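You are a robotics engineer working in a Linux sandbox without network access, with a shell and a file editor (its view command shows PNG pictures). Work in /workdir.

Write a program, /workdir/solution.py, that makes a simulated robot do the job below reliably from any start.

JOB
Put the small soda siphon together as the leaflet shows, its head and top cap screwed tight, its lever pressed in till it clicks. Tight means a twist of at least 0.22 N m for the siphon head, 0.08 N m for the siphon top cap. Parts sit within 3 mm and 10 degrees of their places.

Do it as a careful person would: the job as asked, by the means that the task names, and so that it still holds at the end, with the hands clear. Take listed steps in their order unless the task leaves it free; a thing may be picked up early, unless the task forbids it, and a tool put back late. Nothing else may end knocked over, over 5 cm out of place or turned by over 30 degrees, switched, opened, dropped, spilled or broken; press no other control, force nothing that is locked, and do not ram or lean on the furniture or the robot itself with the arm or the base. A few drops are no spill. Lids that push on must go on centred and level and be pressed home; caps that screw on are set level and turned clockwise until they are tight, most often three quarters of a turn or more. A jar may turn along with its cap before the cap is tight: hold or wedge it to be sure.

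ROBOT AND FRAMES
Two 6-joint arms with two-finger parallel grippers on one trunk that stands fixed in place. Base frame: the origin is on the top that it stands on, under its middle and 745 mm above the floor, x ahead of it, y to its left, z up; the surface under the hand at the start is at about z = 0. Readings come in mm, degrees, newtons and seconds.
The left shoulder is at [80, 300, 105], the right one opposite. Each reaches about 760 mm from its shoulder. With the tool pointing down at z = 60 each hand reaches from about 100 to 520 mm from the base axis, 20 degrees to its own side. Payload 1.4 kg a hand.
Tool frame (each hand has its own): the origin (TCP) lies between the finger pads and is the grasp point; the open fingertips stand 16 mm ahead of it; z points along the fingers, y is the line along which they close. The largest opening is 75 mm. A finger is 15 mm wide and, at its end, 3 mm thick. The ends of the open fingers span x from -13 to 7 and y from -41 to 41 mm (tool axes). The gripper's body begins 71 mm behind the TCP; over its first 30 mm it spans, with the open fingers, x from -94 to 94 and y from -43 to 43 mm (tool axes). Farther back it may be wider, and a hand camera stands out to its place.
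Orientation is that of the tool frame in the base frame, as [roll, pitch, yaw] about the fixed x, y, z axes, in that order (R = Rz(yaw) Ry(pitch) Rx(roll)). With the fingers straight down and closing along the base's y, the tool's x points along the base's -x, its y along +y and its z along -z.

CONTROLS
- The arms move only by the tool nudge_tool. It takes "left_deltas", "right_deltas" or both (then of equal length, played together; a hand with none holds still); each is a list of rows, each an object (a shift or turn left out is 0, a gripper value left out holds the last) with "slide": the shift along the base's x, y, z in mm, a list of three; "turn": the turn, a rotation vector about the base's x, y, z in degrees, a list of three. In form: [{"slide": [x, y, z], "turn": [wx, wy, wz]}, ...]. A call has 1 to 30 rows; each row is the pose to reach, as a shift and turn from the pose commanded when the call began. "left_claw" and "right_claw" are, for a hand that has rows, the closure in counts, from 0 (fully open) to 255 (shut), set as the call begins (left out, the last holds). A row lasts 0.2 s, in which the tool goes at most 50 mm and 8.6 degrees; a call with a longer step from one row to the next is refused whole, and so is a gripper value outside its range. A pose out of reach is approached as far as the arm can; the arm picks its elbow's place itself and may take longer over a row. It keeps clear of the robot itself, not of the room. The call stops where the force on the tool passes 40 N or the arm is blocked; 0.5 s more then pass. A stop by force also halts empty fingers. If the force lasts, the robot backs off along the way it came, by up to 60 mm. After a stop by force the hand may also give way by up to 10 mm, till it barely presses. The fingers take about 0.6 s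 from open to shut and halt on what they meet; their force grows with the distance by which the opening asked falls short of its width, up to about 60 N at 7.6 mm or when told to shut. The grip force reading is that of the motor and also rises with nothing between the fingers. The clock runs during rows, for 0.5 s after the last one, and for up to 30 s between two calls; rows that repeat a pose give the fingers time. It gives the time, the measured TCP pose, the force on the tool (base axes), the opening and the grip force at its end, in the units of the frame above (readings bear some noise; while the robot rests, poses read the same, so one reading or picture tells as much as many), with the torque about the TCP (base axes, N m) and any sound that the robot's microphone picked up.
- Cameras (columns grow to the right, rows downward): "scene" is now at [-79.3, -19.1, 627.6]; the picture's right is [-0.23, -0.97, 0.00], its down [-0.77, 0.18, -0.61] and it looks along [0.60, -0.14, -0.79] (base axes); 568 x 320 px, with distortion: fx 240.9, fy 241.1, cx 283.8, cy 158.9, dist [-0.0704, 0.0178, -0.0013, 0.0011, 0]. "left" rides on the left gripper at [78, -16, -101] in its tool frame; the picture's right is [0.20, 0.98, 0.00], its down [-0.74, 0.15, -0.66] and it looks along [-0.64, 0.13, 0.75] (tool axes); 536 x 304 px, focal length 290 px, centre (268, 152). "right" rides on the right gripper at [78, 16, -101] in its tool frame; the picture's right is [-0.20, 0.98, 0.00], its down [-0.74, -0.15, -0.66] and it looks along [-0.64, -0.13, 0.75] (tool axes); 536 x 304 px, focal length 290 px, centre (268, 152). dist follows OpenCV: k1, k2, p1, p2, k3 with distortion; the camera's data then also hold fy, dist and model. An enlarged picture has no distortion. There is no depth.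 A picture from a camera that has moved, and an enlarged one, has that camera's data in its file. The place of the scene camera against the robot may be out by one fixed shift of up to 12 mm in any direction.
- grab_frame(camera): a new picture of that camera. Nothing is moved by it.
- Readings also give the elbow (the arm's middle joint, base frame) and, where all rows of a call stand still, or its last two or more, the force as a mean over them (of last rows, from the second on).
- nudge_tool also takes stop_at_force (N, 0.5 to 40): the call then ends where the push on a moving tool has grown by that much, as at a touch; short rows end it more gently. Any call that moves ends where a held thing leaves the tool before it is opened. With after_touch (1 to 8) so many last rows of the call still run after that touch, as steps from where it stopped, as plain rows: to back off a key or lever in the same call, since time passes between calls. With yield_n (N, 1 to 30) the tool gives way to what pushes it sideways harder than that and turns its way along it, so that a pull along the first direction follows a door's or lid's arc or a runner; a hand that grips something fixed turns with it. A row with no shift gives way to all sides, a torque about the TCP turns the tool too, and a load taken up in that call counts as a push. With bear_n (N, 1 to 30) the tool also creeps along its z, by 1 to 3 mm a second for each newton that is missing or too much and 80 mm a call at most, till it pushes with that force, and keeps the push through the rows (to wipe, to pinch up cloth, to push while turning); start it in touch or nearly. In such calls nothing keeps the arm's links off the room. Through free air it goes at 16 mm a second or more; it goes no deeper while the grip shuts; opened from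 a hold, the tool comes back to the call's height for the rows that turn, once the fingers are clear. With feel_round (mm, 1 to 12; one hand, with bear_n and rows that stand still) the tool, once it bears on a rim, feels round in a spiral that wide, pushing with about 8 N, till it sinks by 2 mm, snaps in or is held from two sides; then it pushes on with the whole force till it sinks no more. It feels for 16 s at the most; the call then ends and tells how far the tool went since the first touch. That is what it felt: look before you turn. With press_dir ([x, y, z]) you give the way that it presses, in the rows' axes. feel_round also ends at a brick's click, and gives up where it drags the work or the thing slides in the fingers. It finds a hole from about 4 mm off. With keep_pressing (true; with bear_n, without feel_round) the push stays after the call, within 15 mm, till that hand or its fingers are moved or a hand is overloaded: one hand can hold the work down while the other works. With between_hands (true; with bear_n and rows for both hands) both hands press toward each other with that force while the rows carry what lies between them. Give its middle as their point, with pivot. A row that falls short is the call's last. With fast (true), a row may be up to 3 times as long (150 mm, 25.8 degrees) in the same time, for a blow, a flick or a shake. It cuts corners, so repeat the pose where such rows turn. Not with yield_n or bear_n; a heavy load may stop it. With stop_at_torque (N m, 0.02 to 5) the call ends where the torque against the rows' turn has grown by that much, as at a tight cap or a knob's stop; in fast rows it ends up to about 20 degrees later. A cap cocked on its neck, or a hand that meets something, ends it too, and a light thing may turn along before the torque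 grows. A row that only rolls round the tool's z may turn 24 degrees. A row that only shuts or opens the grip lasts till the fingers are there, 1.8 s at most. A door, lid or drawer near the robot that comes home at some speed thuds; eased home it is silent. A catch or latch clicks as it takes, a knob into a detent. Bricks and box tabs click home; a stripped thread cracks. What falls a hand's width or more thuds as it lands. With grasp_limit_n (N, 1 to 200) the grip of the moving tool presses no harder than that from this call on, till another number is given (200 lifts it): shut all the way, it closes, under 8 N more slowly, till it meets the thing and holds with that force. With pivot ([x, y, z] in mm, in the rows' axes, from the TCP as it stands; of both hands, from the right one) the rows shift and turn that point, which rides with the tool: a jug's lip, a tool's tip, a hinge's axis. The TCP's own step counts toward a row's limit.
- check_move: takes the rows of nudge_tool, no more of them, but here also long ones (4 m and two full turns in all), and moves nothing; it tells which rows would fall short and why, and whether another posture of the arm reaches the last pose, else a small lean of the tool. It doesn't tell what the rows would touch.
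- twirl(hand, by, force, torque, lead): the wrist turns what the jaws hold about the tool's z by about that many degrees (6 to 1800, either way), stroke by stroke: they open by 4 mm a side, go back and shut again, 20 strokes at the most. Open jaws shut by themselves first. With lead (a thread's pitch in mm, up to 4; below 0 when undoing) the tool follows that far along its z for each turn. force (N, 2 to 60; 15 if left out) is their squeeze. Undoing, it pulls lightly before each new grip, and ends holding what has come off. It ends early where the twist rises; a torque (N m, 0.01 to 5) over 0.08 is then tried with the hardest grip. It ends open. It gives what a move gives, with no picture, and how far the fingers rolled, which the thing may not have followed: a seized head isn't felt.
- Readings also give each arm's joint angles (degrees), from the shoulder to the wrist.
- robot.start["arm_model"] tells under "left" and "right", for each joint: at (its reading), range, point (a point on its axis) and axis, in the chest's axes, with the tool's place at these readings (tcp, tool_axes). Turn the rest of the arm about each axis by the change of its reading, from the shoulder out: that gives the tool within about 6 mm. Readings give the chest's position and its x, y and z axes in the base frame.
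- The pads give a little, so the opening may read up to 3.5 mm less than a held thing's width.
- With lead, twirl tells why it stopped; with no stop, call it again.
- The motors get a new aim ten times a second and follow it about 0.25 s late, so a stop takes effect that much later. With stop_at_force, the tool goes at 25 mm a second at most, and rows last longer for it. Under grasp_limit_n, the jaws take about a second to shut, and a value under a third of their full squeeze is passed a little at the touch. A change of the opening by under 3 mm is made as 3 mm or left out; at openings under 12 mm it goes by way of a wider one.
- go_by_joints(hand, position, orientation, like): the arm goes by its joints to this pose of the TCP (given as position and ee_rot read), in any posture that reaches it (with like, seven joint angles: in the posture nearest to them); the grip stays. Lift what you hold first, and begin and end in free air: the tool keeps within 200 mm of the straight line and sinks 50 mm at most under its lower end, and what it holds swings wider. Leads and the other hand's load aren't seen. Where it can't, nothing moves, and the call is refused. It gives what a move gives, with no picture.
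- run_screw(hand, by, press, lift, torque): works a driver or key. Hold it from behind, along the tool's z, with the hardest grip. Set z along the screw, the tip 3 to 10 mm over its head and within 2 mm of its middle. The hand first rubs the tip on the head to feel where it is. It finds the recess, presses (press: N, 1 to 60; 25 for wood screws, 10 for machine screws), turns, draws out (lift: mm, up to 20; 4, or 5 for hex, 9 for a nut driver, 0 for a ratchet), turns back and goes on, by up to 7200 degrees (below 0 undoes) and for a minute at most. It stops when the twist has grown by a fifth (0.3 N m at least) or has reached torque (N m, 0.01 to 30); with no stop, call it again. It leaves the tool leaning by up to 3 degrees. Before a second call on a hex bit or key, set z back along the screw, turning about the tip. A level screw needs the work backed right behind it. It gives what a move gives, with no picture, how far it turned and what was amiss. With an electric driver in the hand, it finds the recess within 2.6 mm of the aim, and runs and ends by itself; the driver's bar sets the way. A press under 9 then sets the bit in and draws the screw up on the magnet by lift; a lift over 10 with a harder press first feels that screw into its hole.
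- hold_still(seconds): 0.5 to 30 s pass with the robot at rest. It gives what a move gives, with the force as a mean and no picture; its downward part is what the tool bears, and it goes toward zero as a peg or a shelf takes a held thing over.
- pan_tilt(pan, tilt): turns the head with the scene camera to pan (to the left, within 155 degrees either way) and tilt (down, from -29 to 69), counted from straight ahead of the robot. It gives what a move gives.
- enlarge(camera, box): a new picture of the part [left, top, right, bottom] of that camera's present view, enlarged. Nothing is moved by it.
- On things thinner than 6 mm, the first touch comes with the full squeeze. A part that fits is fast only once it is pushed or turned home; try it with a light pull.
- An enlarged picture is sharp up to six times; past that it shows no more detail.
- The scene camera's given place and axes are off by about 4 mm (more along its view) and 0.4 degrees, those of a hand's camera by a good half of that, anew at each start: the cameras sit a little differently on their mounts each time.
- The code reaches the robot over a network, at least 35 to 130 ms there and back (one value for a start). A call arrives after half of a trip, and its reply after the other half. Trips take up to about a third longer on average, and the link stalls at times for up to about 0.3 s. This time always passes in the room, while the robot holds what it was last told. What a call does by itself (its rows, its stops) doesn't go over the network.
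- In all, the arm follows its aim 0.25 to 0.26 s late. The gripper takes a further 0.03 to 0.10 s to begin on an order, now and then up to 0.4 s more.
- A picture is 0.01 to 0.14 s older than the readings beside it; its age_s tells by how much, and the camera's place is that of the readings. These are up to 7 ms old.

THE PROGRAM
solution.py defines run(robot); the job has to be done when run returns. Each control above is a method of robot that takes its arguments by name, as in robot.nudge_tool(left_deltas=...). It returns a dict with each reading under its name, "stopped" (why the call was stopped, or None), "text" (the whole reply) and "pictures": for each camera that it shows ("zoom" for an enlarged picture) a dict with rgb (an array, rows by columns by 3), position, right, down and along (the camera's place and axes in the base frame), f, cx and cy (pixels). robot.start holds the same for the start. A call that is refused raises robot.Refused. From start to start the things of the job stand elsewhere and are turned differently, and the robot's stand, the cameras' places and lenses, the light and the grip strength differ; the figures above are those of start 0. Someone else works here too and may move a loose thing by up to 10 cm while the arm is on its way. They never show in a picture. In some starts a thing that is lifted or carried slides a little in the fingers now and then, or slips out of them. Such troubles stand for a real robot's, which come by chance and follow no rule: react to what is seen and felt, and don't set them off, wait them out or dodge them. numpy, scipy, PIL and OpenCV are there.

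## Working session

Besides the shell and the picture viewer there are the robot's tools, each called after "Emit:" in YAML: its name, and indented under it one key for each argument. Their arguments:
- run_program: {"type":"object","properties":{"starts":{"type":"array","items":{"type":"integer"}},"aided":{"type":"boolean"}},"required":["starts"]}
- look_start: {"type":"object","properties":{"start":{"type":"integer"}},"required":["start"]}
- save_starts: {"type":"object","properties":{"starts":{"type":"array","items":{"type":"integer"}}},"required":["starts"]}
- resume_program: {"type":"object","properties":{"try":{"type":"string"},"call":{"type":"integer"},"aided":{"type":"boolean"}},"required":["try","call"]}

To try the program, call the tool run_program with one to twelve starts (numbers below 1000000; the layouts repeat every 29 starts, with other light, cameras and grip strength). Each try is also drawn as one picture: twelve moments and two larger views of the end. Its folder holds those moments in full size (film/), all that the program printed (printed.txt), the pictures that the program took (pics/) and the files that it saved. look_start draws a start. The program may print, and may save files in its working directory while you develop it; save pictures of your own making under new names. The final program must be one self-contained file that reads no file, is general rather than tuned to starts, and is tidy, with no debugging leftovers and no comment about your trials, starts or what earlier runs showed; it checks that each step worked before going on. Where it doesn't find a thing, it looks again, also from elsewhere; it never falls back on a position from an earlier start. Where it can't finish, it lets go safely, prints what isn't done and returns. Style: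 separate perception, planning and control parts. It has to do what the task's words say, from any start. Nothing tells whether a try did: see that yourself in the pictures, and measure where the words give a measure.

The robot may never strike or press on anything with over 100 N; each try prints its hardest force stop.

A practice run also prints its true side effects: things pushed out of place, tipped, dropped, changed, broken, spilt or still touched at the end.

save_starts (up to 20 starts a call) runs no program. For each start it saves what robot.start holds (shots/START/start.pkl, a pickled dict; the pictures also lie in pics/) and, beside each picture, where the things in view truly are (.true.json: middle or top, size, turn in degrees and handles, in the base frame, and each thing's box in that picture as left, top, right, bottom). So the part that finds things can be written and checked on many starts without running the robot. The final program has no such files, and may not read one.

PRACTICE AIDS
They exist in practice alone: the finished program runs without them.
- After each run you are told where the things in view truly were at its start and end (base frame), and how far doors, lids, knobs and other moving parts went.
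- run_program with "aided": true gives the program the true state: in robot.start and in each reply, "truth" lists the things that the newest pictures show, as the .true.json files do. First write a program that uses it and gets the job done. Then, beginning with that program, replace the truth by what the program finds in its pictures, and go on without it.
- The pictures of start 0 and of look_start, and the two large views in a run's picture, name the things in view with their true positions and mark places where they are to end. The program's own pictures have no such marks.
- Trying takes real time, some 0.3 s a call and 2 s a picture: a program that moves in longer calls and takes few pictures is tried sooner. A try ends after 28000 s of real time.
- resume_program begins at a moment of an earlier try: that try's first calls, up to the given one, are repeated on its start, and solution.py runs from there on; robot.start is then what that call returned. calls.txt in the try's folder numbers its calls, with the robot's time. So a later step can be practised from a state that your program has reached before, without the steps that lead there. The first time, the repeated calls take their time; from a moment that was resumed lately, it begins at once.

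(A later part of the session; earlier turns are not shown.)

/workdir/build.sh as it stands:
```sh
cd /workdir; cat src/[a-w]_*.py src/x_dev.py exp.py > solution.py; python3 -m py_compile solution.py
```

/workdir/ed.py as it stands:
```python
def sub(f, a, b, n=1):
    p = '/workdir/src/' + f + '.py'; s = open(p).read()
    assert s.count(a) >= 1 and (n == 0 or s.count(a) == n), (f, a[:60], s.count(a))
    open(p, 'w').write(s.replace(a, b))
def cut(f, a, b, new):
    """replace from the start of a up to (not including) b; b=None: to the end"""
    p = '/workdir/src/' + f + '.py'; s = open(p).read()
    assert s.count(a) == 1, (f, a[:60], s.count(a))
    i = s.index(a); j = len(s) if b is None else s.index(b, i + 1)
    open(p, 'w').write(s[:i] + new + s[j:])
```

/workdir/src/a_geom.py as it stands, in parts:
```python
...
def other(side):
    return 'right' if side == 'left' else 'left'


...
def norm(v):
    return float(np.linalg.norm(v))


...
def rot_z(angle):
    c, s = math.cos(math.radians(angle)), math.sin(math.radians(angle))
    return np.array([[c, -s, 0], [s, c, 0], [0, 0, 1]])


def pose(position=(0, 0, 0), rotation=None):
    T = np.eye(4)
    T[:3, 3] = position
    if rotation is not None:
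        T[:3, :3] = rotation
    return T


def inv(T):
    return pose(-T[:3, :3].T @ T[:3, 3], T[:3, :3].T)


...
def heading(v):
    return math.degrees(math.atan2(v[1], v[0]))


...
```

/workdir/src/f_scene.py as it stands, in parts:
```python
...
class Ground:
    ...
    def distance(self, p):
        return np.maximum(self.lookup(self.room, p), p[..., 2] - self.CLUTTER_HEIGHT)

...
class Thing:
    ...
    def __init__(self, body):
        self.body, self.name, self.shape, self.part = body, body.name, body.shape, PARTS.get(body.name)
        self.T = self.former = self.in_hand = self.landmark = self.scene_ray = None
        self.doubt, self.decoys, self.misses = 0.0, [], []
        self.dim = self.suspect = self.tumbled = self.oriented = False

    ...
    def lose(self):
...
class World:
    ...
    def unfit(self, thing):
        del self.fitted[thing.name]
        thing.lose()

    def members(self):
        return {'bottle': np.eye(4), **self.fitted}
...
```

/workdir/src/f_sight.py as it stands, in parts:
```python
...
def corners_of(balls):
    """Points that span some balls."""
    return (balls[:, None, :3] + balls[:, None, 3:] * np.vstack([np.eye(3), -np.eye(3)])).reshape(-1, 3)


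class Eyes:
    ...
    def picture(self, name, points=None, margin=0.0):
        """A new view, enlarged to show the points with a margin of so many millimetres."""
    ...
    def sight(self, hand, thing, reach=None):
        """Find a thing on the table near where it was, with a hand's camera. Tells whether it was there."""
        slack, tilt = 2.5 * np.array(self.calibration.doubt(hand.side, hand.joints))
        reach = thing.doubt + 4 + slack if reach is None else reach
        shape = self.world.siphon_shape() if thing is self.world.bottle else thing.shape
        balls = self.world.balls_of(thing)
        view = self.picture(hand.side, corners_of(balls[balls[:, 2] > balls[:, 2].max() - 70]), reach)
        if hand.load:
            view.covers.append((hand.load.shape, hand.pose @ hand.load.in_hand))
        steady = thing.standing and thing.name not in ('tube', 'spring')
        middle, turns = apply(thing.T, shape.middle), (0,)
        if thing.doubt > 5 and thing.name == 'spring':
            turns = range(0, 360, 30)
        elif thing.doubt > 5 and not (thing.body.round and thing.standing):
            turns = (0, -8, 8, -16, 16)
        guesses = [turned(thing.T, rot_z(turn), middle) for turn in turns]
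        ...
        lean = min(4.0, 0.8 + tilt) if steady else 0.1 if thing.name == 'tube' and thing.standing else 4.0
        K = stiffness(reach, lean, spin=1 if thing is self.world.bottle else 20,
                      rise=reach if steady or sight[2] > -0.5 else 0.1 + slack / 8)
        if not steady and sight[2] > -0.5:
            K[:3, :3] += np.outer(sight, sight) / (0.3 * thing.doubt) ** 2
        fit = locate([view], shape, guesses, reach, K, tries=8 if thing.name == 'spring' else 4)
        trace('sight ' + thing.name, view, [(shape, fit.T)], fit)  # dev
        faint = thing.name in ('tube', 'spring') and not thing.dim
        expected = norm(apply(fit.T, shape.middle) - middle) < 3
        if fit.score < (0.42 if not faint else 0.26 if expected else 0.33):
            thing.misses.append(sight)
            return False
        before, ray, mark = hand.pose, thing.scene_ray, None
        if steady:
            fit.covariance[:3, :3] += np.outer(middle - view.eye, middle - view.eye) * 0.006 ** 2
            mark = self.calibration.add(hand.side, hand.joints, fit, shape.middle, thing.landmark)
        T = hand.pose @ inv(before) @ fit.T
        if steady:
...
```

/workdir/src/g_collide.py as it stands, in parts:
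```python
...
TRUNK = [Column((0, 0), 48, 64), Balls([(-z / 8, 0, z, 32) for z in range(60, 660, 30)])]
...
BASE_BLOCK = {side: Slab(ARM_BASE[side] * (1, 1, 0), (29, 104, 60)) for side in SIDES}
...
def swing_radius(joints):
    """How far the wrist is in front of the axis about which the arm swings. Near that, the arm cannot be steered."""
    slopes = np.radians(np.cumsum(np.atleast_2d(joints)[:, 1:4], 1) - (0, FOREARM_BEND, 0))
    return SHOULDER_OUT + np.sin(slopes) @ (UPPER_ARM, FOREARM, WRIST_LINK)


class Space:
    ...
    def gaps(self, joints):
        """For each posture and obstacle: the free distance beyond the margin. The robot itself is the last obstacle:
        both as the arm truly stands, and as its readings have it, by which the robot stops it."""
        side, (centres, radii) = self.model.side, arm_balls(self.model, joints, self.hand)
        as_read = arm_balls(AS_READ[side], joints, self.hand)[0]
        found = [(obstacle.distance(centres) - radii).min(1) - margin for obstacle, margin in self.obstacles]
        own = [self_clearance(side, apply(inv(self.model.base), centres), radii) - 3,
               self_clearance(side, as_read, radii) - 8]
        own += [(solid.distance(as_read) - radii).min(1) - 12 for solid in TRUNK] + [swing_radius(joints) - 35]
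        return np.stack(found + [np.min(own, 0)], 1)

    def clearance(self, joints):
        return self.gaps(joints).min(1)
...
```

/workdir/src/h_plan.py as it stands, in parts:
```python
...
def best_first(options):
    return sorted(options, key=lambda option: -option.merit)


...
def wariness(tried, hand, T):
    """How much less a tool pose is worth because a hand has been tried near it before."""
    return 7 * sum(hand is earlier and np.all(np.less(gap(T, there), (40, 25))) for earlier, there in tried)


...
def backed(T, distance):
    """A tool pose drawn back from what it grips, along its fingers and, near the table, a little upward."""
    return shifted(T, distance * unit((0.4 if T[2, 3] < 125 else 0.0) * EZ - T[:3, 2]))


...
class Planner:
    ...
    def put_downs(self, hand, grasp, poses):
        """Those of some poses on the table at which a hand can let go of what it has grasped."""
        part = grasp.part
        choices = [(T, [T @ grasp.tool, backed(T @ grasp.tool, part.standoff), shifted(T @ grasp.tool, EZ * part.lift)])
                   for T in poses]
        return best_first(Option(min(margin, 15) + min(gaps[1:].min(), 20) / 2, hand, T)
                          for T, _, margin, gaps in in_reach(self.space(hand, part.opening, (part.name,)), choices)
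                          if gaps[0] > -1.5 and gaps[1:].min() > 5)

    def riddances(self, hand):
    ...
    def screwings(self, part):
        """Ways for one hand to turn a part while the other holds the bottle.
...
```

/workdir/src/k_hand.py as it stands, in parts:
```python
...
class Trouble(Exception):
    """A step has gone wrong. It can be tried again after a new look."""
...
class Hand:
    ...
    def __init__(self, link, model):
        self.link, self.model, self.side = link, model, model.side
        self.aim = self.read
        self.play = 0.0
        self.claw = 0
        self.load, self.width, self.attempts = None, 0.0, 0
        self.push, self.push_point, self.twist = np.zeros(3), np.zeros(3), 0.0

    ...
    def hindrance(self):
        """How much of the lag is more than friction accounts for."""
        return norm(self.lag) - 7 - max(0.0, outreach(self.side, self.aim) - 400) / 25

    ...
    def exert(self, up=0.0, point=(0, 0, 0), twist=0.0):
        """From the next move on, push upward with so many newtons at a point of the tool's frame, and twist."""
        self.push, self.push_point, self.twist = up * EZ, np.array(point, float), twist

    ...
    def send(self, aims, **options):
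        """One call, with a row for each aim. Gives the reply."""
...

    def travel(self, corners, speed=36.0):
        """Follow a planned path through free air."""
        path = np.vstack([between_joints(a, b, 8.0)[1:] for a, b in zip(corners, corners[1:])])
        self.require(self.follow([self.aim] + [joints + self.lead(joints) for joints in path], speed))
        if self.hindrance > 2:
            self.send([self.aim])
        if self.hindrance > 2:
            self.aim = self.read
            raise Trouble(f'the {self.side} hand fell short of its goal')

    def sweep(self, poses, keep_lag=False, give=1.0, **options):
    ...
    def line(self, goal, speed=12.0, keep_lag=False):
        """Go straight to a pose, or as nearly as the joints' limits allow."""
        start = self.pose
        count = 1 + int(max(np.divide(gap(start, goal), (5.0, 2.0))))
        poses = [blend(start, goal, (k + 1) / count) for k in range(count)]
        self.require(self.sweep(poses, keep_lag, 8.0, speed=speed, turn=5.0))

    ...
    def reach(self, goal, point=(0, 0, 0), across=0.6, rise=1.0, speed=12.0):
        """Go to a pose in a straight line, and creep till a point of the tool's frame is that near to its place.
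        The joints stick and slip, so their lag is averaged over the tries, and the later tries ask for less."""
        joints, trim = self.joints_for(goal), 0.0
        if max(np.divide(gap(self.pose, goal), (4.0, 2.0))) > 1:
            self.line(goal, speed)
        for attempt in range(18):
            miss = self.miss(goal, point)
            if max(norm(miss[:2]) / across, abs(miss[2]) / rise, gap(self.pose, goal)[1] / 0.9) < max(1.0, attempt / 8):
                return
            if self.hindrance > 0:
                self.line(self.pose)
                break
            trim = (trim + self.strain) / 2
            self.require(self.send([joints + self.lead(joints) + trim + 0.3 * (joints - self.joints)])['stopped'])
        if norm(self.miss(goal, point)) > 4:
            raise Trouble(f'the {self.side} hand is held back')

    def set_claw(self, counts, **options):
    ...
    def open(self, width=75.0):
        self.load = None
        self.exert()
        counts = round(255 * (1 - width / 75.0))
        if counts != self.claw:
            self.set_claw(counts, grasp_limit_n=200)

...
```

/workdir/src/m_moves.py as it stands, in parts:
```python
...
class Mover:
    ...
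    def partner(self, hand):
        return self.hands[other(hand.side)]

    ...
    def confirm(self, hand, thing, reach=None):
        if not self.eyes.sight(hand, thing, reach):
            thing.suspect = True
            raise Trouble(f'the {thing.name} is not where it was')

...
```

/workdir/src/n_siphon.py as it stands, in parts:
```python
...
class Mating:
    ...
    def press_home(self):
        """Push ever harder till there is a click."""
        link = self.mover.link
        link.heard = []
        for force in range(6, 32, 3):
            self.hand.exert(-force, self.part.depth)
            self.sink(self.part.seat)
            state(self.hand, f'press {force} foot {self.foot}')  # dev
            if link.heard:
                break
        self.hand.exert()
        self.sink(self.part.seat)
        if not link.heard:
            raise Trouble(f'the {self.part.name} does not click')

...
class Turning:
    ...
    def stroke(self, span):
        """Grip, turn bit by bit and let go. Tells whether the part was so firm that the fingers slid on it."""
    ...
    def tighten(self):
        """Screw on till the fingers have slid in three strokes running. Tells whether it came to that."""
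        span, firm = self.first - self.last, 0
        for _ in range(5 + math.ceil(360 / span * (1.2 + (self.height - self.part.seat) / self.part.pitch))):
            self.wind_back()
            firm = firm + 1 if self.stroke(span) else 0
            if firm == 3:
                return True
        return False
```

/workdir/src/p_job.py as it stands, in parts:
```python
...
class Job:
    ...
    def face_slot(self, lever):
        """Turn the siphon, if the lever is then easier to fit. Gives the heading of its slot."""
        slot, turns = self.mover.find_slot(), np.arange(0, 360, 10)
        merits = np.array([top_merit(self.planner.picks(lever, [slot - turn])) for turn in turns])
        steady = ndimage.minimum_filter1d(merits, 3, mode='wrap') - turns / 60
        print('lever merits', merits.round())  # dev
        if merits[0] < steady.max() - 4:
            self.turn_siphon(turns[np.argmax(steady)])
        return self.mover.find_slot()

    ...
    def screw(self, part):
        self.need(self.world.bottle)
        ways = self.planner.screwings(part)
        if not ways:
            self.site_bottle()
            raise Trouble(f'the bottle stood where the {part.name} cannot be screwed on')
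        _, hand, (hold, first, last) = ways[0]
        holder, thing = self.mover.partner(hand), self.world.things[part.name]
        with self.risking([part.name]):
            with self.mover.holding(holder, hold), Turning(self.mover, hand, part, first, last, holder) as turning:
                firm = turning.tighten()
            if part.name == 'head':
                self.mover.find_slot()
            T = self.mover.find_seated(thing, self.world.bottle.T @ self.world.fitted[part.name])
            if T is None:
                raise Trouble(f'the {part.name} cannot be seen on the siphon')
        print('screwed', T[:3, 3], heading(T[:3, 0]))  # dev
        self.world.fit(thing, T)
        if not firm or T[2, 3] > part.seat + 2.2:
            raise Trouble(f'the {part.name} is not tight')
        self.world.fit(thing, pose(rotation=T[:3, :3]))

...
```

```bash
cd /workdir; cp -r src bak/src_091; cat > e1.py <<'E'
from ed import *
# friction allowance
sub('k_hand', "        self.play = 0.0\n", "        self.play, self.friction = 0.0, 9.0\n")
sub('k_hand', "return norm(self.lag) - 7 - max(", "return norm(self.lag) - self.friction - max(")
sub('k_hand', """        if self.hindrance > 2:
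            self.send([self.aim])
        if self.hindrance > 2:
            self.aim = self.read
            raise Trouble(f'the {self.side} hand fell short of its goal')
""", """        if self.hindrance > 0:
            self.send([self.aim])
        if self.hindrance > 0:
            self.aim = self.read
            self.give_up()
""")
sub('k_hand', """            raise Trouble(f'the {self.side} hand is held back')
""", """            self.give_up()
""")
sub('k_hand', """    def travel(self, corners, speed=36.0):
""", '''    def give_up(self):
        """Leave a goal that the hand has fallen short of. In case friction did that, allow for more from now on."""
        self.friction = min(self.friction + 1.5, 15.0)
        raise Trouble(f'the {self.side} hand is held back')

    def travel(self, corners, speed=36.0):
''')
# firm strokes are counted across tries
sub('f_scene', """    hand's camera has failed to make it out.\"\"\"""", """    hand's camera has failed to make it out. Its slides are the strokes running in which it was too tight to turn.\"\"\"""")
sub('f_scene', "        self.doubt, self.decoys, self.misses = 0.0, [], []\n", "        self.doubt, self.slides, self.decoys, self.misses = 0.0, 0, [], []\n")
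sub('f_scene', """        del self.fitted[thing.name]
        thing.lose()
""", """        del self.fitted[thing.name]
        thing.slides = 0
        thing.lose()
""")
sub('n_siphon', "        span, firm = self.first - self.last, 0\n", "        span, thing = self.first - self.last, self.world.things[self.part.name]\n")
sub('n_siphon', """            firm = firm + 1 if self.stroke(span) else 0
            if firm == 3:
""", """            thing.slides = thing.slides + 1 if self.stroke(span) else 0
            if thing.slides >= 3:
""")
# other ways to screw on later tries
sub('p_job', """        ways = self.planner.screwings(part)
        if not ways:
""", """        ways = best_first(way._replace(merit=way.merit - wariness(self.mover.tried, way.hand, way.plan[0]))
                          for way in self.planner.screwings(part))
        if not ways:
""")
sub('p_job', """        holder, thing = self.mover.partner(hand), self.world.things[part.name]
""", """        holder, thing = self.mover.partner(hand), self.world.things[part.name]
        self.mover.tried.append((hand, hold))
""")
# faint tube
sub('f_sight', """        view = self.picture(hand.side, corners_of(balls[balls[:, 2] > balls[:, 2].max() - 70]), reach)
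""", """        if thing.body.vivid or not thing.misses:
            balls = balls[balls[:, 2] > balls[:, 2].max() - 70]
        view = self.picture(hand.side, corners_of(balls), reach)
""")
sub('f_sight', "- middle) < 3\n", "- middle) < 2.5 + thing.doubt / 2\n")
# the robot's own limits
sub('g_collide', """        own += [(solid.distance(as_read) - radii).min(1) - 12 for solid in TRUNK] + [swing_radius(joints) - 35]
        return np.stack(found + [np.min(own, 0)], 1)
""", """        own += [(solid.distance(as_read) - radii).min(1) - 12 for solid in TRUNK]
        own += [(BASE_BLOCK[other(side)].distance(as_read) - radii).min(1) - 21, swing_radius(joints) - 35]
        return np.stack(found + [np.min(own, 0)], 1)
""")
sub('m_moves', """        part = grasp.part
        hand.open(part.opening)
        try:
            hand.line(backed(thing.T @ grasp.tool, part.standoff - 26))
            self.confirm(hand, thing, 5)
            hand.reach(thing.T @ grasp.tool, part.depth, across=0.7, rise=0.7, speed=8)
""", """        part, before = grasp.part, thing.T
        hand.open(part.opening)
        try:
            hand.line(backed(thing.T @ grasp.tool, part.standoff - 26))
            self.confirm(hand, thing, 5)
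            unspun = thing.T @ pose(rotation=rot_z(heading((inv(thing.T) @ before)[:3, 0]) * thing.body.round))
            hand.reach(unspun @ grasp.tool, part.depth, across=0.7, rise=0.7, speed=8)
""")
sub('n_siphon', """            if link.heard:
                break
        self.hand.exert()
""", """            if link.heard or np.abs(self.hand.aim - self.hand.joints).max() > 17.5:
                break
        self.hand.exert()
""")
sub('n_siphon', '"""Push ever harder till there is a click."""', '"""Push ever harder till there is a click, or a joint gives way too far."""')
E
python3 e1.py; grep -n "round\|vivid" src/c_parts.py; grep -n "def other" -A2 src/*.py; sh build.sh; awk 'length>120 && !/# dev$/' src/[a-w]_*.py; cat src/c_parts.py | sed -n 95,169p
```

```text
12:    """The parts of the head that are not round: the spout and, opposite it, the slot for the lever."""
92:        self.round, self.vivid = name not in ('head', 'lever'), norm(tint) > 0.3
src/a_geom.py:28:def other(side):
src/a_geom.py-29-    return 'right' if side == 'left' else 'left'
src/a_geom.py-30-

BODIES = {body.name: body for body in [
    Body('bottle', _stack(34, 30, 118, 15) + _wreath(34, 12, 11) + [(0, 0, 140, 22)] + _stack(15.5, 160, 172)
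         + _wreath(15.5, 6, 180, 6),
         tint=(-1.0, 0.14), area=8000, rests=[_rest(0)], centre=(0, 0, 80)),
    Body('stand', _wreath(40, 7, 6, 16) + _wreath(28, 9, 6) + _wreath(21, 10, 22, 6) + _wreath(21, 10, 42, 6),
         tint=(0.42, 0.07), area=4500, rests=[_rest(0)], centre=(0, 0, 18)),
    Body('tube', _stack(4.5, 4.5, 160, 8) + [(0, 0, 167, 11)],
         tint=(-0.17, 0), area=1500, rests=[_rest(12), _rest(3.8, 87.6)], centre=(0, 0, 100)),
    Body('head', _wreath(20.5, 9, 8) + _wreath(20.5, 9, 23) + _stack(13.5, 36, 47) + _wreath(13.5, 5, 55, 6)
         + [(26, 0, 26.5, 5), (35, 0, 27.5, 5), (44, 0, 28, 5), (49, 0, 22, 5), (53.5, 0, 14.5, 5.5)],
         tint=(-0.25, 0), area=2000, centre=(3, 0, 25), usual=4, awkward=1,
         rests=[_rest(26.5, 103.6, 69), _rest(26.5, 103.6, -69), _rest(20, 89.5, 73), _rest(20, 89.5, -73),
                _rest(0), _rest(59, 180)]),
    Body('cap', _wreath(17.3, 8, 7.5) + _wreath(17.3, 8, 18) + [(0, 0, 17, 11)],
         tint=(0.8, -0.44), area=1200, rests=[_rest(0), _rest(17, 90), _rest(28, 180)], centre=(0, 0, 14), awkward=1),
    Body('lever', _wreath(7.2, 3, 2.5, 5) + [(11, 0, 2.5, 3.5), (17, 0, 2.5, 3.5)]
         + [(x, 0, 6.5, 7.5) for x in (26, 35, 44, 54)],
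         tint=(0.8, -0.44), area=750, centre=(31, 0, 6), awkward=3,
         rests=[_rest(0), _rest(6.9, 90, 90), _rest(6.9, 90, -90), _rest(6.7, 173.6, 180)]),
    Body('seal', _wreath(14, 4, 7.5) + [(0, 0, 5.5, 5.5)],
         tint=(0.77, -0.21), area=550, rests=[_rest(0), _rest(14, 90), _rest(11, 180)], centre=(0, 0, 7), awkward=2),
    Body('plunger', [(0, 0, 6.5, 7.5)] + _stack(3, 15, 35, 5),
         tint=(0.97, 0.3), area=300, rests=[_rest(0), _rest(7, 90), _rest(9, 100)], centre=(0, 0, 13)),
    Body('spring', _wreath(7, 2.5, 2.5, 6) + _wreath(7, 2.5, 7.5, 6) + _wreath(7, 2.5, 12.5, 6),
         tint=(-0.2, 0), area=170, rests=[_rest(0), _rest(6, 90)], centre=(0, 0, 7.5)),
]}


class Part:
    """How a part is handled. Its grip point meets the tool's point depth. Heights are those of its foot on the
    standing bottle: its seat in the end, the narrow gates that it passes on the way down, where it is released, and
    its berth after that. The fingers may point so steeply against its axis, and close along a line with so much slant
    toward its x, y and z. A threaded part has a pitch, and is firm at a twist well over the one asked for."""

    def __init__(self, name, width, grip, depth, squeeze, leans=(), seat=0.0, gates=(), release=0.0, **more):
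        self.name, self.body = name, BODIES[name]
        self.width, self.grip, self.depth = width, np.array(grip, float), np.array(depth, float)
        self.squeeze, self.leans, self.seat, self.gates, self.release = squeeze, leans, seat, gates, release
        self.opening = more.get('opening', min(75.0, width + 22.0))
        self.standoff, self.lift = more.get('standoff', 50.0), more.get('lift', 25.0)
        self.steepest, self.slant = more.get('steepest', 110), more.get('slant', (1, 1, 0.05))
        self.weight, self.pitch, self.firm = (more.get(key, 0.0) for key in ('weight', 'pitch', 'firm'))
        self.berth = release if self.pitch else seat


PARTS = {part.name: part for part in [
    Part('bottle', 66, (0, 0, 106), (-1, 0, 5), 50, (60, 68, 76), weight=3.8, standoff=70, lift=20),
    Part('seal', 28, (0, 0, 9.2), (2, 0, 12.5), 15, (26, 32, 38), seat=179, gates=(185,), release=181.5),
    Part('tube', 21.6, (0, 0, 166.5), (0, 0, 9), 30, (70, 76, 64), seat=25, gates=(190,), release=35, lift=60),
    Part('head', 26, (0, 0, 49), (-1, 0, 8), 58, (40, 50, 60), seat=172.5, gates=(201, 190), release=181,
         weight=0.7, pitch=3, firm=0.25, opening=44),
    Part('plunger', 5.1, (0, 0, 33.5), (1, 0, 10.5), 20, (36, 41, 47), seat=205, gates=(231.5,), release=209),
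    Part('lever', 13.2, (30, 0, 8), (1, 0, 12), 45, (36, 41, 47), seat=218, gates=(243, 231.5), release=222,
         slant=(0.05, 1, 0.05)),
    Part('spring', 12, (0, 0, 12), (1.5, 0, 11.5), 12, (36, 41, 47), seat=223, gates=(243,), release=227),
    Part('cap', 34, (0, 0, 21), (-1, 0, 7), 20, (38, 44, 52), seat=224, gates=(243, 231.5), release=228.5,
         pitch=1.5, firm=0.19, opening=50),
]}
SPARE_GRIPS = [
    Part('bottle', 29.8, (0, 0, 175), (-1, 0, 6), 50, (45, 30, 60, 15), weight=3.8, lift=20),
    Part('seal', 28, (0, 0, 6), (2, 0, 12.5), 15, opening=40, steepest=180),
    *[Part('tube', 8, (0, 0, z), (1, 0, 11), 30, opening=24, steepest=180) for z in (60, 105, 150)],
    Part('head', 40, (0, 0, 9), (-1, 0, 8), 45, opening=58, steepest=180, weight=0.7),
    Part('plunger', 14, (0, 0, 7), (1, 0, 11), 20, opening=26, steepest=180),
    Part('lever', 14, (0, 0, 4), (1, 0, 13), 30, opening=25, slant=(0.3, 1, 0.15)),
    Part('lever', 12.5, (45, 0, 6), (1, 0, 12), 45, opening=26, steepest=180, slant=(0.05, 1, 1)),
    Part('lever', 5, (11, 0, 2.5), (1, 0, 13), 30, opening=20, steepest=180, slant=(0.05, 1, 1)),
    Part('lever', 66, (26, 0, 3), (1, 0, 13), 20, opening=75, steepest=180, slant=(1, 0.05, 0.15)),
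    Part('spring', 12, (0, 0, 9), (1.5, 0, 11.5), 12, opening=23, steepest=180),
    Part('cap', 34, (0, 0, 10), (-1, 0, 9), 20, opening=46, steepest=180),
]
COVERED = {'head': ('seal', 'tube'), 'cap': ('plunger', 'spring')}
WITH_PLAY = {'lever': 'lever', 'spring': 'spring hull'}
ORDER = ('seal', 'tube', 'head', 'plunger', 'lever', 'spring', 'cap')
```

Emit:
run_program:
  starts: [195,191,193,165,200,201,202,203,204,205,206,207]

```text
start 195: the program ran to its end; ended at 1056 s after 759 calls; force stops 0; side effects: none; picture: runs/092_start195/film.png
truly, at the start (base frame, mm): small siphon bottle middle [324.0, 60.0, 93.0], turned -26.0 degrees; neck seal middle [468.0, 97.0, 6.0], turned -73.0 degrees; dip tube middle [360.0, 367.0, 100.0], turned -112.0 degrees; valve plunger middle [333.0, 138.0, 19.0], turned -95.0 degrees; valve spring middle [191.0, 124.0, 8.0], turned 66.0 degrees; siphon head middle [186.0, 458.0, 13.0], turned -55.0 degrees; siphon lever middle [353.0, -161.0, 7.0], turned 124.0 degrees; siphon top cap middle [358.0, 208.0, 14.0], turned 174.0 degrees; tube stand middle [360.0, 367.0, 25.0], turned -112.0 degrees; siphon leaflet middle [595.0, 441.0, 133.0], turned -99.0 degrees; bicarbonate box middle [655.0, -370.0, 85.0], turned -100.0 degrees
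truly, at the end (base frame, mm): small siphon bottle middle [324.0, 59.0, 93.0], turned -35.0 degrees; siphon head middle [340.0, 48.0, 202.0], turned 145.0 degrees; siphon lever middle [303.0, 75.0, 225.0], turned 144.0 degrees; siphon top cap middle [324.0, 59.0, 238.0], turned 143.0 degrees
The siphon is put together.

start 191: the program ran to its end; ended at 1121 s after 758 calls; force stops 0; side effects: none; picture: runs/092_start191/film.png
truly, at the start (base frame, mm): small siphon bottle middle [227.0, -68.0, 93.0], turned 108.0 degrees; neck seal middle [145.0, 149.0, 6.0], turned 93.0 degrees; dip tube middle [511.0, 277.0, 100.0], turned -117.0 degrees; valve plunger middle [442.0, 171.0, 19.0], turned -73.0 degrees; valve spring middle [417.0, 216.0, 8.0], turned -77.0 degrees; siphon head middle [427.0, 51.0, 13.0], turned -64.0 degrees; siphon lever middle [304.0, -175.0, 7.0], turned 153.0 degrees; siphon top cap middle [69.0, -141.0, 14.0], turned -30.0 degrees; tube stand middle [509.0, 277.0, 25.0], turned -117.0 degrees; bicarbonate box middle [202.0, -442.0, 85.0], turned -145.0 degrees; siphon leaflet middle [772.0, 198.0, 133.0], turned -142.0 degrees
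truly, at the end (base frame, mm): small siphon bottle middle [216.0, -68.0, 93.0], turned 107.0 degrees; dip tube middle [217.0, -68.0, 113.0], turned 179.0 degrees; siphon head middle [200.0, -79.0, 202.0], turned 33.0 degrees; siphon lever middle [239.0, -54.0, 225.0], turned 32.0 degrees; siphon top cap middle [216.0, -68.0, 238.0], turned 75.0 degrees; bicarbonate box middle [202.0, -442.0, 85.0], turned -145.0 degrees
The siphon is put together.

start 193: the program ran to its end; ended at 1173 s after 803 calls; force stops 0; side effects: none; picture: runs/092_start193/film.png
truly, at the start (base frame, mm): small siphon bottle middle [412.0, 40.0, 93.0], turned -171.0 degrees; neck seal middle [288.0, 285.0, 6.0], turned -92.0 degrees; dip tube middle [433.0, 312.0, 100.0], turned -159.0 degrees; valve plunger middle [47.0, 129.0, 19.0], turned -36.0 degrees; siphon head middle [538.0, 408.0, 13.0], turned -111.0 degrees; siphon lever middle [255.0, 227.0, 7.0], turned -85.0 degrees; siphon top cap middle [325.0, -51.0, 14.0], turned 160.0 degrees; tube stand middle [434.0, 313.0, 25.0], turned -159.0 degrees; bicarbonate box middle [166.0, -407.0, 85.0], turned -145.0 degrees; siphon leaflet middle [719.0, 250.0, 133.0], turned -133.0 degrees
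truly, at the end (base frame, mm): small siphon bottle middle [414.0, 27.0, 93.0], turned -84.0 degrees; siphon head middle [427.0, 42.0, 202.0], turned -131.0 degrees; siphon lever middle [397.0, 7.0, 225.0], turned -131.0 degrees; siphon top cap middle [414.0, 27.0, 238.0], turned 158.0 degrees
  STOPPED 137 stopped in row 6 (left hand): the held thing left the tool; the commanded pose is now the measur
Trouble: the left hand was stopped: stopped in row 6 (left hand): the held thing left the tool; the commanded 
The siphon is put together.

start 165: the program ran to its end; ended at 1131 s after 824 calls; force stops 0; side effects: none; picture: runs/092_start165/film.png
truly, at the start (base frame, mm): small siphon bottle middle [273.0, 159.0, 93.0], turned -41.0 degrees; neck seal middle [410.0, -53.0, 6.0], turned 22.0 degrees; dip tube middle [402.0, 305.0, 100.0], turned -102.0 degrees; valve plunger middle [270.0, -241.0, 19.0], turned 26.0 degrees; valve spring middle [464.0, 130.0, 8.0], turned 53.0 degrees; siphon head middle [404.0, 56.0, 13.0], turned 100.0 degrees; siphon lever middle [431.0, -164.0, 7.0], turned -79.0 degrees; siphon top cap middle [482.0, -80.0, 14.0], turned 104.0 degrees; tube stand middle [403.0, 306.0, 25.0], turned -102.0 degrees; siphon leaflet middle [572.0, 466.0, 133.0], turned -89.0 degrees; bicarbonate box middle [655.0, -470.0, 85.0], turned -100.0 degrees
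truly, at the end (base frame, mm): small siphon bottle middle [261.0, -7.0, 93.0], turned 114.0 degrees; neck seal middle [261.0, -6.0, 184.0], turned -143.0 degrees; siphon head middle [271.0, 10.0, 202.0], turned -121.0 degrees; siphon lever middle [247.0, -29.0, 225.0], turned -122.0 degrees; siphon top cap middle [261.0, -7.0, 238.0], turned 130.0 degrees
Trouble: the seal is not where it was
Trouble: the bottle is not where it was
The siphon is put together.

start 200: the program ran to its end; ended at 1124 s after 761 calls; force stops 0; side effects: none; picture: runs/092_start200/film.png
truly, at the start (base frame, mm): small siphon bottle middle [240.0, -13.0, 93.0], turned 113.0 degrees; neck seal middle [396.0, -48.0, 6.0], turned 126.0 degrees; dip tube middle [336.0, 180.0, 100.0], turned -152.0 degrees; valve plunger middle [237.0, 97.0, 19.0], turned -83.0 degrees; siphon head middle [185.0, 249.0, 13.0], turned -126.0 degrees; siphon lever middle [227.0, -125.0, 7.0], turned 129.0 degrees; siphon top cap middle [142.0, -104.0, 14.0], turned 135.0 degrees; tube stand middle [336.0, 180.0, 25.0], turned -152.0 degrees; bicarbonate box middle [131.0, -513.0, 85.0], turned -145.0 degrees; siphon leaflet middle [700.0, 153.0, 133.0], turned -135.0 degrees
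truly, at the end (base frame, mm): small siphon bottle middle [238.0, -12.0, 93.0], turned 113.0 degrees; siphon head middle [224.0, -26.0, 202.0], turned 45.0 degrees; siphon lever middle [257.0, 7.0, 225.0], turned 45.0 degrees; siphon top cap middle [238.0, -12.0, 238.0], turned 81.0 degrees
Trouble: the seal is not where it was
The siphon is put together.

start 201: the program ran to its end; ended at 1394 s after 913 calls; force stops 0; side effects: none; picture: runs/092_start201/film.png
truly, at the start (base frame, mm): small siphon bottle middle [18.0, 543.0, 93.0], turned -30.0 degrees; dip tube middle [231.0, 565.0, 100.0], turned -102.0 degrees; valve plunger middle [-12.0, 292.0, 19.0], turned 95.0 degrees; valve spring middle [228.0, 143.0, 8.0], turned -40.0 degrees; siphon head middle [198.0, 436.0, 13.0], turned 134.0 degrees; siphon lever middle [242.0, 206.0, 7.0], turned -37.0 degrees; siphon top cap middle [154.0, 218.0, 14.0], turned -70.0 degrees; bicarbonate box middle [505.0, -220.0, 85.0], turned -100.0 degrees; tube stand middle [231.0, 564.0, 25.0], turned -102.0 degrees; siphon leaflet middle [433.0, 685.0, 133.0], turned -89.0 degrees
truly, at the end (base frame, mm): small siphon bottle middle [303.0, 1.0, 93.0], turned 96.0 degrees; siphon head middle [292.0, 18.0, 202.0], turned -58.0 degrees; siphon lever middle [317.0, -21.0, 225.0], turned -57.0 degrees; siphon top cap middle [303.0, 1.0, 238.0], turned -78.0 degrees
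Trouble: the cap is not where it was
The siphon is put together.

start 202: the program ran to its end; ended at 1111 s after 772 calls; force stops 0; side effects: none; picture: runs/092_start202/film.png
truly, at the start (base frame, mm): small siphon bottle middle [300.0, -47.0, 93.0], turned 64.0 degrees; neck seal middle [246.0, 70.0, 6.0], turned -71.0 degrees; dip tube middle [392.0, 293.0, 100.0], turned -107.0 degrees; valve plunger middle [64.0, -139.0, 19.0], turned 133.0 degrees; valve spring middle [107.0, 52.0, 8.0], turned -12.0 degrees; siphon head middle [345.0, 99.0, 13.0], turned -55.0 degrees; siphon lever middle [198.0, 31.0, 7.0], turned 143.0 degrees; siphon top cap middle [307.0, -183.0, 14.0], turned 71.0 degrees; tube stand middle [392.0, 293.0, 25.0], turned -107.0 degrees; bicarbonate box middle [131.0, -513.0, 85.0], turned -145.0 degrees; siphon leaflet middle [716.0, 141.0, 133.0], turned -142.0 degrees
truly, at the end (base frame, mm): small siphon bottle middle [290.0, -53.0, 93.0], turned 145.0 degrees; siphon head middle [301.0, -69.0, 202.0], turned 127.0 degrees; siphon lever middle [274.0, -32.0, 225.0], turned 127.0 degrees; siphon top cap middle [290.0, -53.0, 238.0], turned 104.0 degrees
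The siphon is put together.

start 203: the program ran to its end; ended at 1139 s after 802 calls; force stops 0; side effects: none; picture: runs/092_start203/film.png
truly, at the start (base frame, mm): small siphon bottle middle [331.0, 57.0, 93.0], turned 171.0 degrees; neck seal middle [259.0, 216.0, 6.0], turned -167.0 degrees; dip tube middle [496.0, -14.0, 100.0], turned -170.0 degrees; valve plunger middle [358.0, -58.0, 19.0], turned -108.0 degrees; valve spring middle [438.0, -229.0, 8.0], turned 137.0 degrees; siphon head middle [396.0, -142.0, 13.0], turned -134.0 degrees; siphon lever middle [205.0, -148.0, 7.0], turned -41.0 degrees; siphon top cap middle [224.0, -15.0, 14.0], turned 165.0 degrees; tube stand middle [496.0, -14.0, 25.0], turned -170.0 degrees; siphon leaflet middle [755.0, -280.0, 133.0], turned -178.0 degrees
truly, at the end (base frame, mm): small siphon bottle middle [326.0, 42.0, 93.0], turned -40.0 degrees; valve plunger middle [327.0, 42.0, 224.0], turned 56.0 degrees; valve spring middle [326.0, 42.0, 231.0], turned 173.0 degrees; siphon head middle [313.0, 56.0, 202.0], turned -46.0 degrees; siphon lever middle [345.0, 23.0, 225.0], turned -45.0 degrees; siphon top cap middle [326.0, 42.0, 238.0], turned -177.0 degrees
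Trouble: the seal is not where it was
The siphon is put together.

start 204: the program ran to its end; ended at 1161 s after 784 calls; force stops 0; side effects: none; picture: runs/092_start204/film.png
truly, at the start (base frame, mm): small siphon bottle middle [364.0, 47.0, 93.0], turned 119.0 degrees; neck seal middle [264.0, 236.0, 6.0], turned 165.0 degrees; dip tube middle [538.0, 289.0, 100.0], turned -151.0 degrees; valve plunger middle [452.0, 220.0, 19.0], turned 121.0 degrees; valve spring middle [410.0, 189.0, 8.0], turned 52.0 degrees; siphon head middle [404.0, 478.0, 13.0], turned 156.0 degrees; siphon lever middle [178.0, -65.0, 7.0], turned 13.0 degrees; siphon top cap middle [109.0, 50.0, 14.0], turned -165.0 degrees; tube stand middle [538.0, 289.0, 25.0], turned -151.0 degrees; bicarbonate box middle [202.0, -442.0, 85.0], turned -145.0 degrees; siphon leaflet middle [784.0, 206.0, 133.0], turned -140.0 degrees
truly, at the end (base frame, mm): small siphon bottle middle [363.0, 45.0, 93.0], turned 1.0 degrees; valve plunger middle [363.0, 45.0, 224.0], turned -25.0 degrees; valve spring middle [363.0, 44.0, 231.0], turned 13.0 degrees; siphon head middle [348.0, 58.0, 202.0], turned -42.0 degrees; siphon lever middle [382.0, 27.0, 225.0], turned -42.0 degrees; siphon top cap middle [363.0, 45.0, 238.0], turned -69.0 degrees
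Trouble: the spring is not where it was
The siphon is put together.

start 205: the program ran to its end; ended at 1057 s after 729 calls; force stops 0; side effects: none; picture: runs/092_start205/film.png
truly, at the start (base frame, mm): small siphon bottle middle [200.0, 26.0, 93.0], turned -77.0 degrees; neck seal middle [355.0, 370.0, 6.0], turned 173.0 degrees; dip tube middle [390.0, 261.0, 100.0], turned -54.0 degrees; valve plunger middle [315.0, -205.0, 19.0], turned 25.0 degrees; valve spring middle [357.0, -39.0, 8.0], turned 14.0 degrees; siphon head middle [233.0, 130.0, 13.0], turned 17.0 degrees; siphon lever middle [455.0, -92.0, 7.0], turned 84.0 degrees; siphon top cap middle [484.0, -216.0, 14.0], turned 53.0 degrees; tube stand middle [390.0, 261.0, 25.0], turned -54.0 degrees; bicarbonate box middle [655.0, -470.0, 85.0], turned -100.0 degrees; siphon leaflet middle [595.0, 448.0, 133.0], turned -93.0 degrees
truly, at the end (base frame, mm): small siphon bottle middle [203.0, 25.0, 93.0], turned -77.0 degrees; valve spring middle [203.0, 25.0, 231.0], turned 45.0 degrees; siphon head middle [198.0, 6.0, 202.0], turned 75.0 degrees; siphon lever middle [210.0, 50.0, 225.0], turned 74.0 degrees; siphon top cap middle [203.0, 25.0, 238.0], turned 107.0 degrees
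The siphon is put together.

start 206: the program ran to its end; ended at 1117 s after 784 calls; force stops 0; side effects: none; picture: runs/092_start206/film.png
truly, at the start (base frame, mm): small siphon bottle middle [108.0, -132.0, 93.0], turned 127.0 degrees; neck seal middle [374.0, 27.0, 6.0], turned 121.0 degrees; dip tube middle [330.0, 127.0, 100.0], turned -85.0 degrees; valve plunger middle [141.0, -236.0, 19.0], turned -140.0 degrees; valve spring middle [365.0, -241.0, 8.0], turned 164.0 degrees; siphon head middle [199.0, 248.0, 13.0], turned -7.0 degrees; siphon lever middle [487.0, -218.0, 7.0], turned 26.0 degrees; siphon top cap middle [252.0, -361.0, 14.0], turned -132.0 degrees; siphon leaflet middle [557.0, 363.0, 133.0], turned -95.0 degrees; tube stand middle [330.0, 127.0, 25.0], turned -85.0 degrees; bicarbonate box middle [605.0, -520.0, 85.0], turned -100.0 degrees
truly, at the end (base frame, mm): small siphon bottle middle [239.0, 28.0, 93.0], turned 152.0 degrees; valve plunger middle [239.0, 28.0, 224.0], turned 146.0 degrees; siphon head middle [230.0, 11.0, 202.0], turned 64.0 degrees; siphon lever middle [251.0, 52.0, 225.0], turned 63.0 degrees; siphon top cap middle [239.0, 28.0, 238.0], turned -8.0 degrees
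Trouble: the lever is not where it was
The siphon is put together.

start 207: the program ran to its end; ended at 1059 s after 774 calls; force stops 0; side effects: none; picture: runs/092_start207/film.png
truly, at the start (base frame, mm): small siphon bottle middle [398.0, 102.0, 93.0], turned -142.0 degrees; neck seal middle [269.0, 227.0, 6.0], turned 7.0 degrees; dip tube middle [354.0, 214.0, 100.0], turned -89.0 degrees; valve plunger middle [239.0, -321.0, 19.0], turned 56.0 degrees; valve spring middle [490.0, -188.0, 8.0], turned 49.0 degrees; siphon head middle [170.0, 158.0, 13.0], turned 104.0 degrees; siphon lever middle [279.0, -166.0, 7.0], turned 132.0 degrees; siphon top cap middle [347.0, -316.0, 14.0], turned -4.0 degrees; tube stand middle [354.0, 214.0, 25.0], turned -89.0 degrees; siphon leaflet middle [568.0, 384.0, 133.0], turned -95.0 degrees; bicarbonate box middle [605.0, -520.0, 85.0], turned -100.0 degrees
truly, at the end (base frame, mm): small siphon bottle middle [307.0, -4.0, 93.0], turned -55.0 degrees; siphon head middle [320.0, -18.0, 202.0], turned 134.0 degrees; siphon lever middle [288.0, 15.0, 225.0], turned 136.0 degrees; siphon top cap middle [307.0, -4.0, 238.0], turned 43.0 degrees
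The siphon is put together.
```

```bash
cd /workdir; cp -r src bak/src_092; grep -h "sight tube" runs/092_start195/out.txt runs/092_start165/out.txt; for s in 191 193; do grep -n "approach cap\|approach spring" runs/092_start$s/out.txt; done; ls runs/092_start200 runs/092_start200/film
```

```text
  # 33 sight tube 0.34 n142 [356.83 369.2   11.83] axis [-0. -0.]
  # 34 sight tube 0.44 n98 [357.22 368.36  10.89] axis [0.   0.01]
  # 35 sight tube 0.52 n120 [356.85 369.2   11.08] axis [0.01 0.02]
  # 48 sight tube 0.43 n146 [402.62 306.5   12.42] axis [-0.   -0.01]
  # 49 sight tube 0.55 n103 [402.47 306.32  13.78] axis [-0.   -0.01]
  # 50 sight tube 0.58 n124 [402.48 305.98  13.86] axis [ 0.   -0.03]
283:approach spring left 41 merit 46 lean 36 [-14.13  -2.52 136.49   2.22   0.25  -0.62]
317:approach cap right 47 merit 91 lean 0 [ 81.16 -12.93 137.78  53.2   -0.69  26.08]
329:approach cap right 45 merit 46 lean 38 [ 32.51   7.04 125.78   8.14  -7.97 -11.45]
298:approach spring right 22 merit 43 lean 47 [ 75.89  12.95 125.6   -3.87 -10.43  -7.25]
332:approach cap left 44 merit 45 lean 44 [-55.69  13.97 120.5    0.19  -7.86  -7.59]
runs/092_start200:
calls.txt
ck_1.pkl
ck_10.pkl
ck_11.pkl
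ck_2.pkl
ck_3.pkl
ck_4.pkl
ck_5.pkl
ck_6.pkl
ck_7.pkl
ck_8.pkl
ck_9.pkl
film
film.png
log.pkl
out.txt
pics
printed.txt
solution.py
tr

runs/092_start200/film:
00_0s.png
01_39s.png
02_80s.png
03_129s.png
04_197s.png
05_303s.png
06_432s.png
07_593s.png
08_696s.png
09_809s.png
10_947s.png
11_1124s.png
```

```bash
cd /workdir; grep -h "SOUND" runs/0[89]*/out.txt | awk '{$1="";$2="";print}' | sort | uniq -c; grep -l "thud" runs/0[89]*/out.txt; ls -d runs/0[89]* | wc -l; grep -h "^Trouble" runs/09*/out.txt runs/089*/out.txt | cut -c1-90 | sort | uniq -c | sort -rn
```

```text
     91   snap
129
     12 Trouble: the left hand is held back
      4 Trouble: the seal is not where it was
      4 Trouble: the lever is not where it was
      3 Trouble: the tube is not where it was
      3 Trouble: the cap is not where it was
      2 Trouble: the spring is not where it was
      2 Trouble: the left hand was stopped: left hand out of reach, approached as far as the arm c
      1 Trouble: there is no way to grip the head
      1 Trouble: the right hand was stopped: stopped in row 6 (right hand): the held thing left th
      1 Trouble: the right hand was stopped: stopped in row 5 (right hand): the held thing left th
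      1 Trouble: the right hand was stopped: stopped in row 4 (right hand): the arm was blocked; t
      1 Trouble: the right hand was stopped: right hand out of reach, approached as far as the arm
      1 Trouble: the right hand fell short of its goal
      1 Trouble: the lever cannot be fitted as it is held
      1 Trouble: the left hand was stopped: stopped in row 9 (left hand): the held thing left the 
      1 Trouble: the left hand was stopped: stopped in row 6 (left hand): the held thing left the 
      1 Trouble: the left hand was stopped: stopped in row 4 (left hand): the held thing left the 
      1 Trouble: the left hand fell short of its goal
      1 Trouble: the head has left the hand
      1 Trouble: the bottle is not where it was
```

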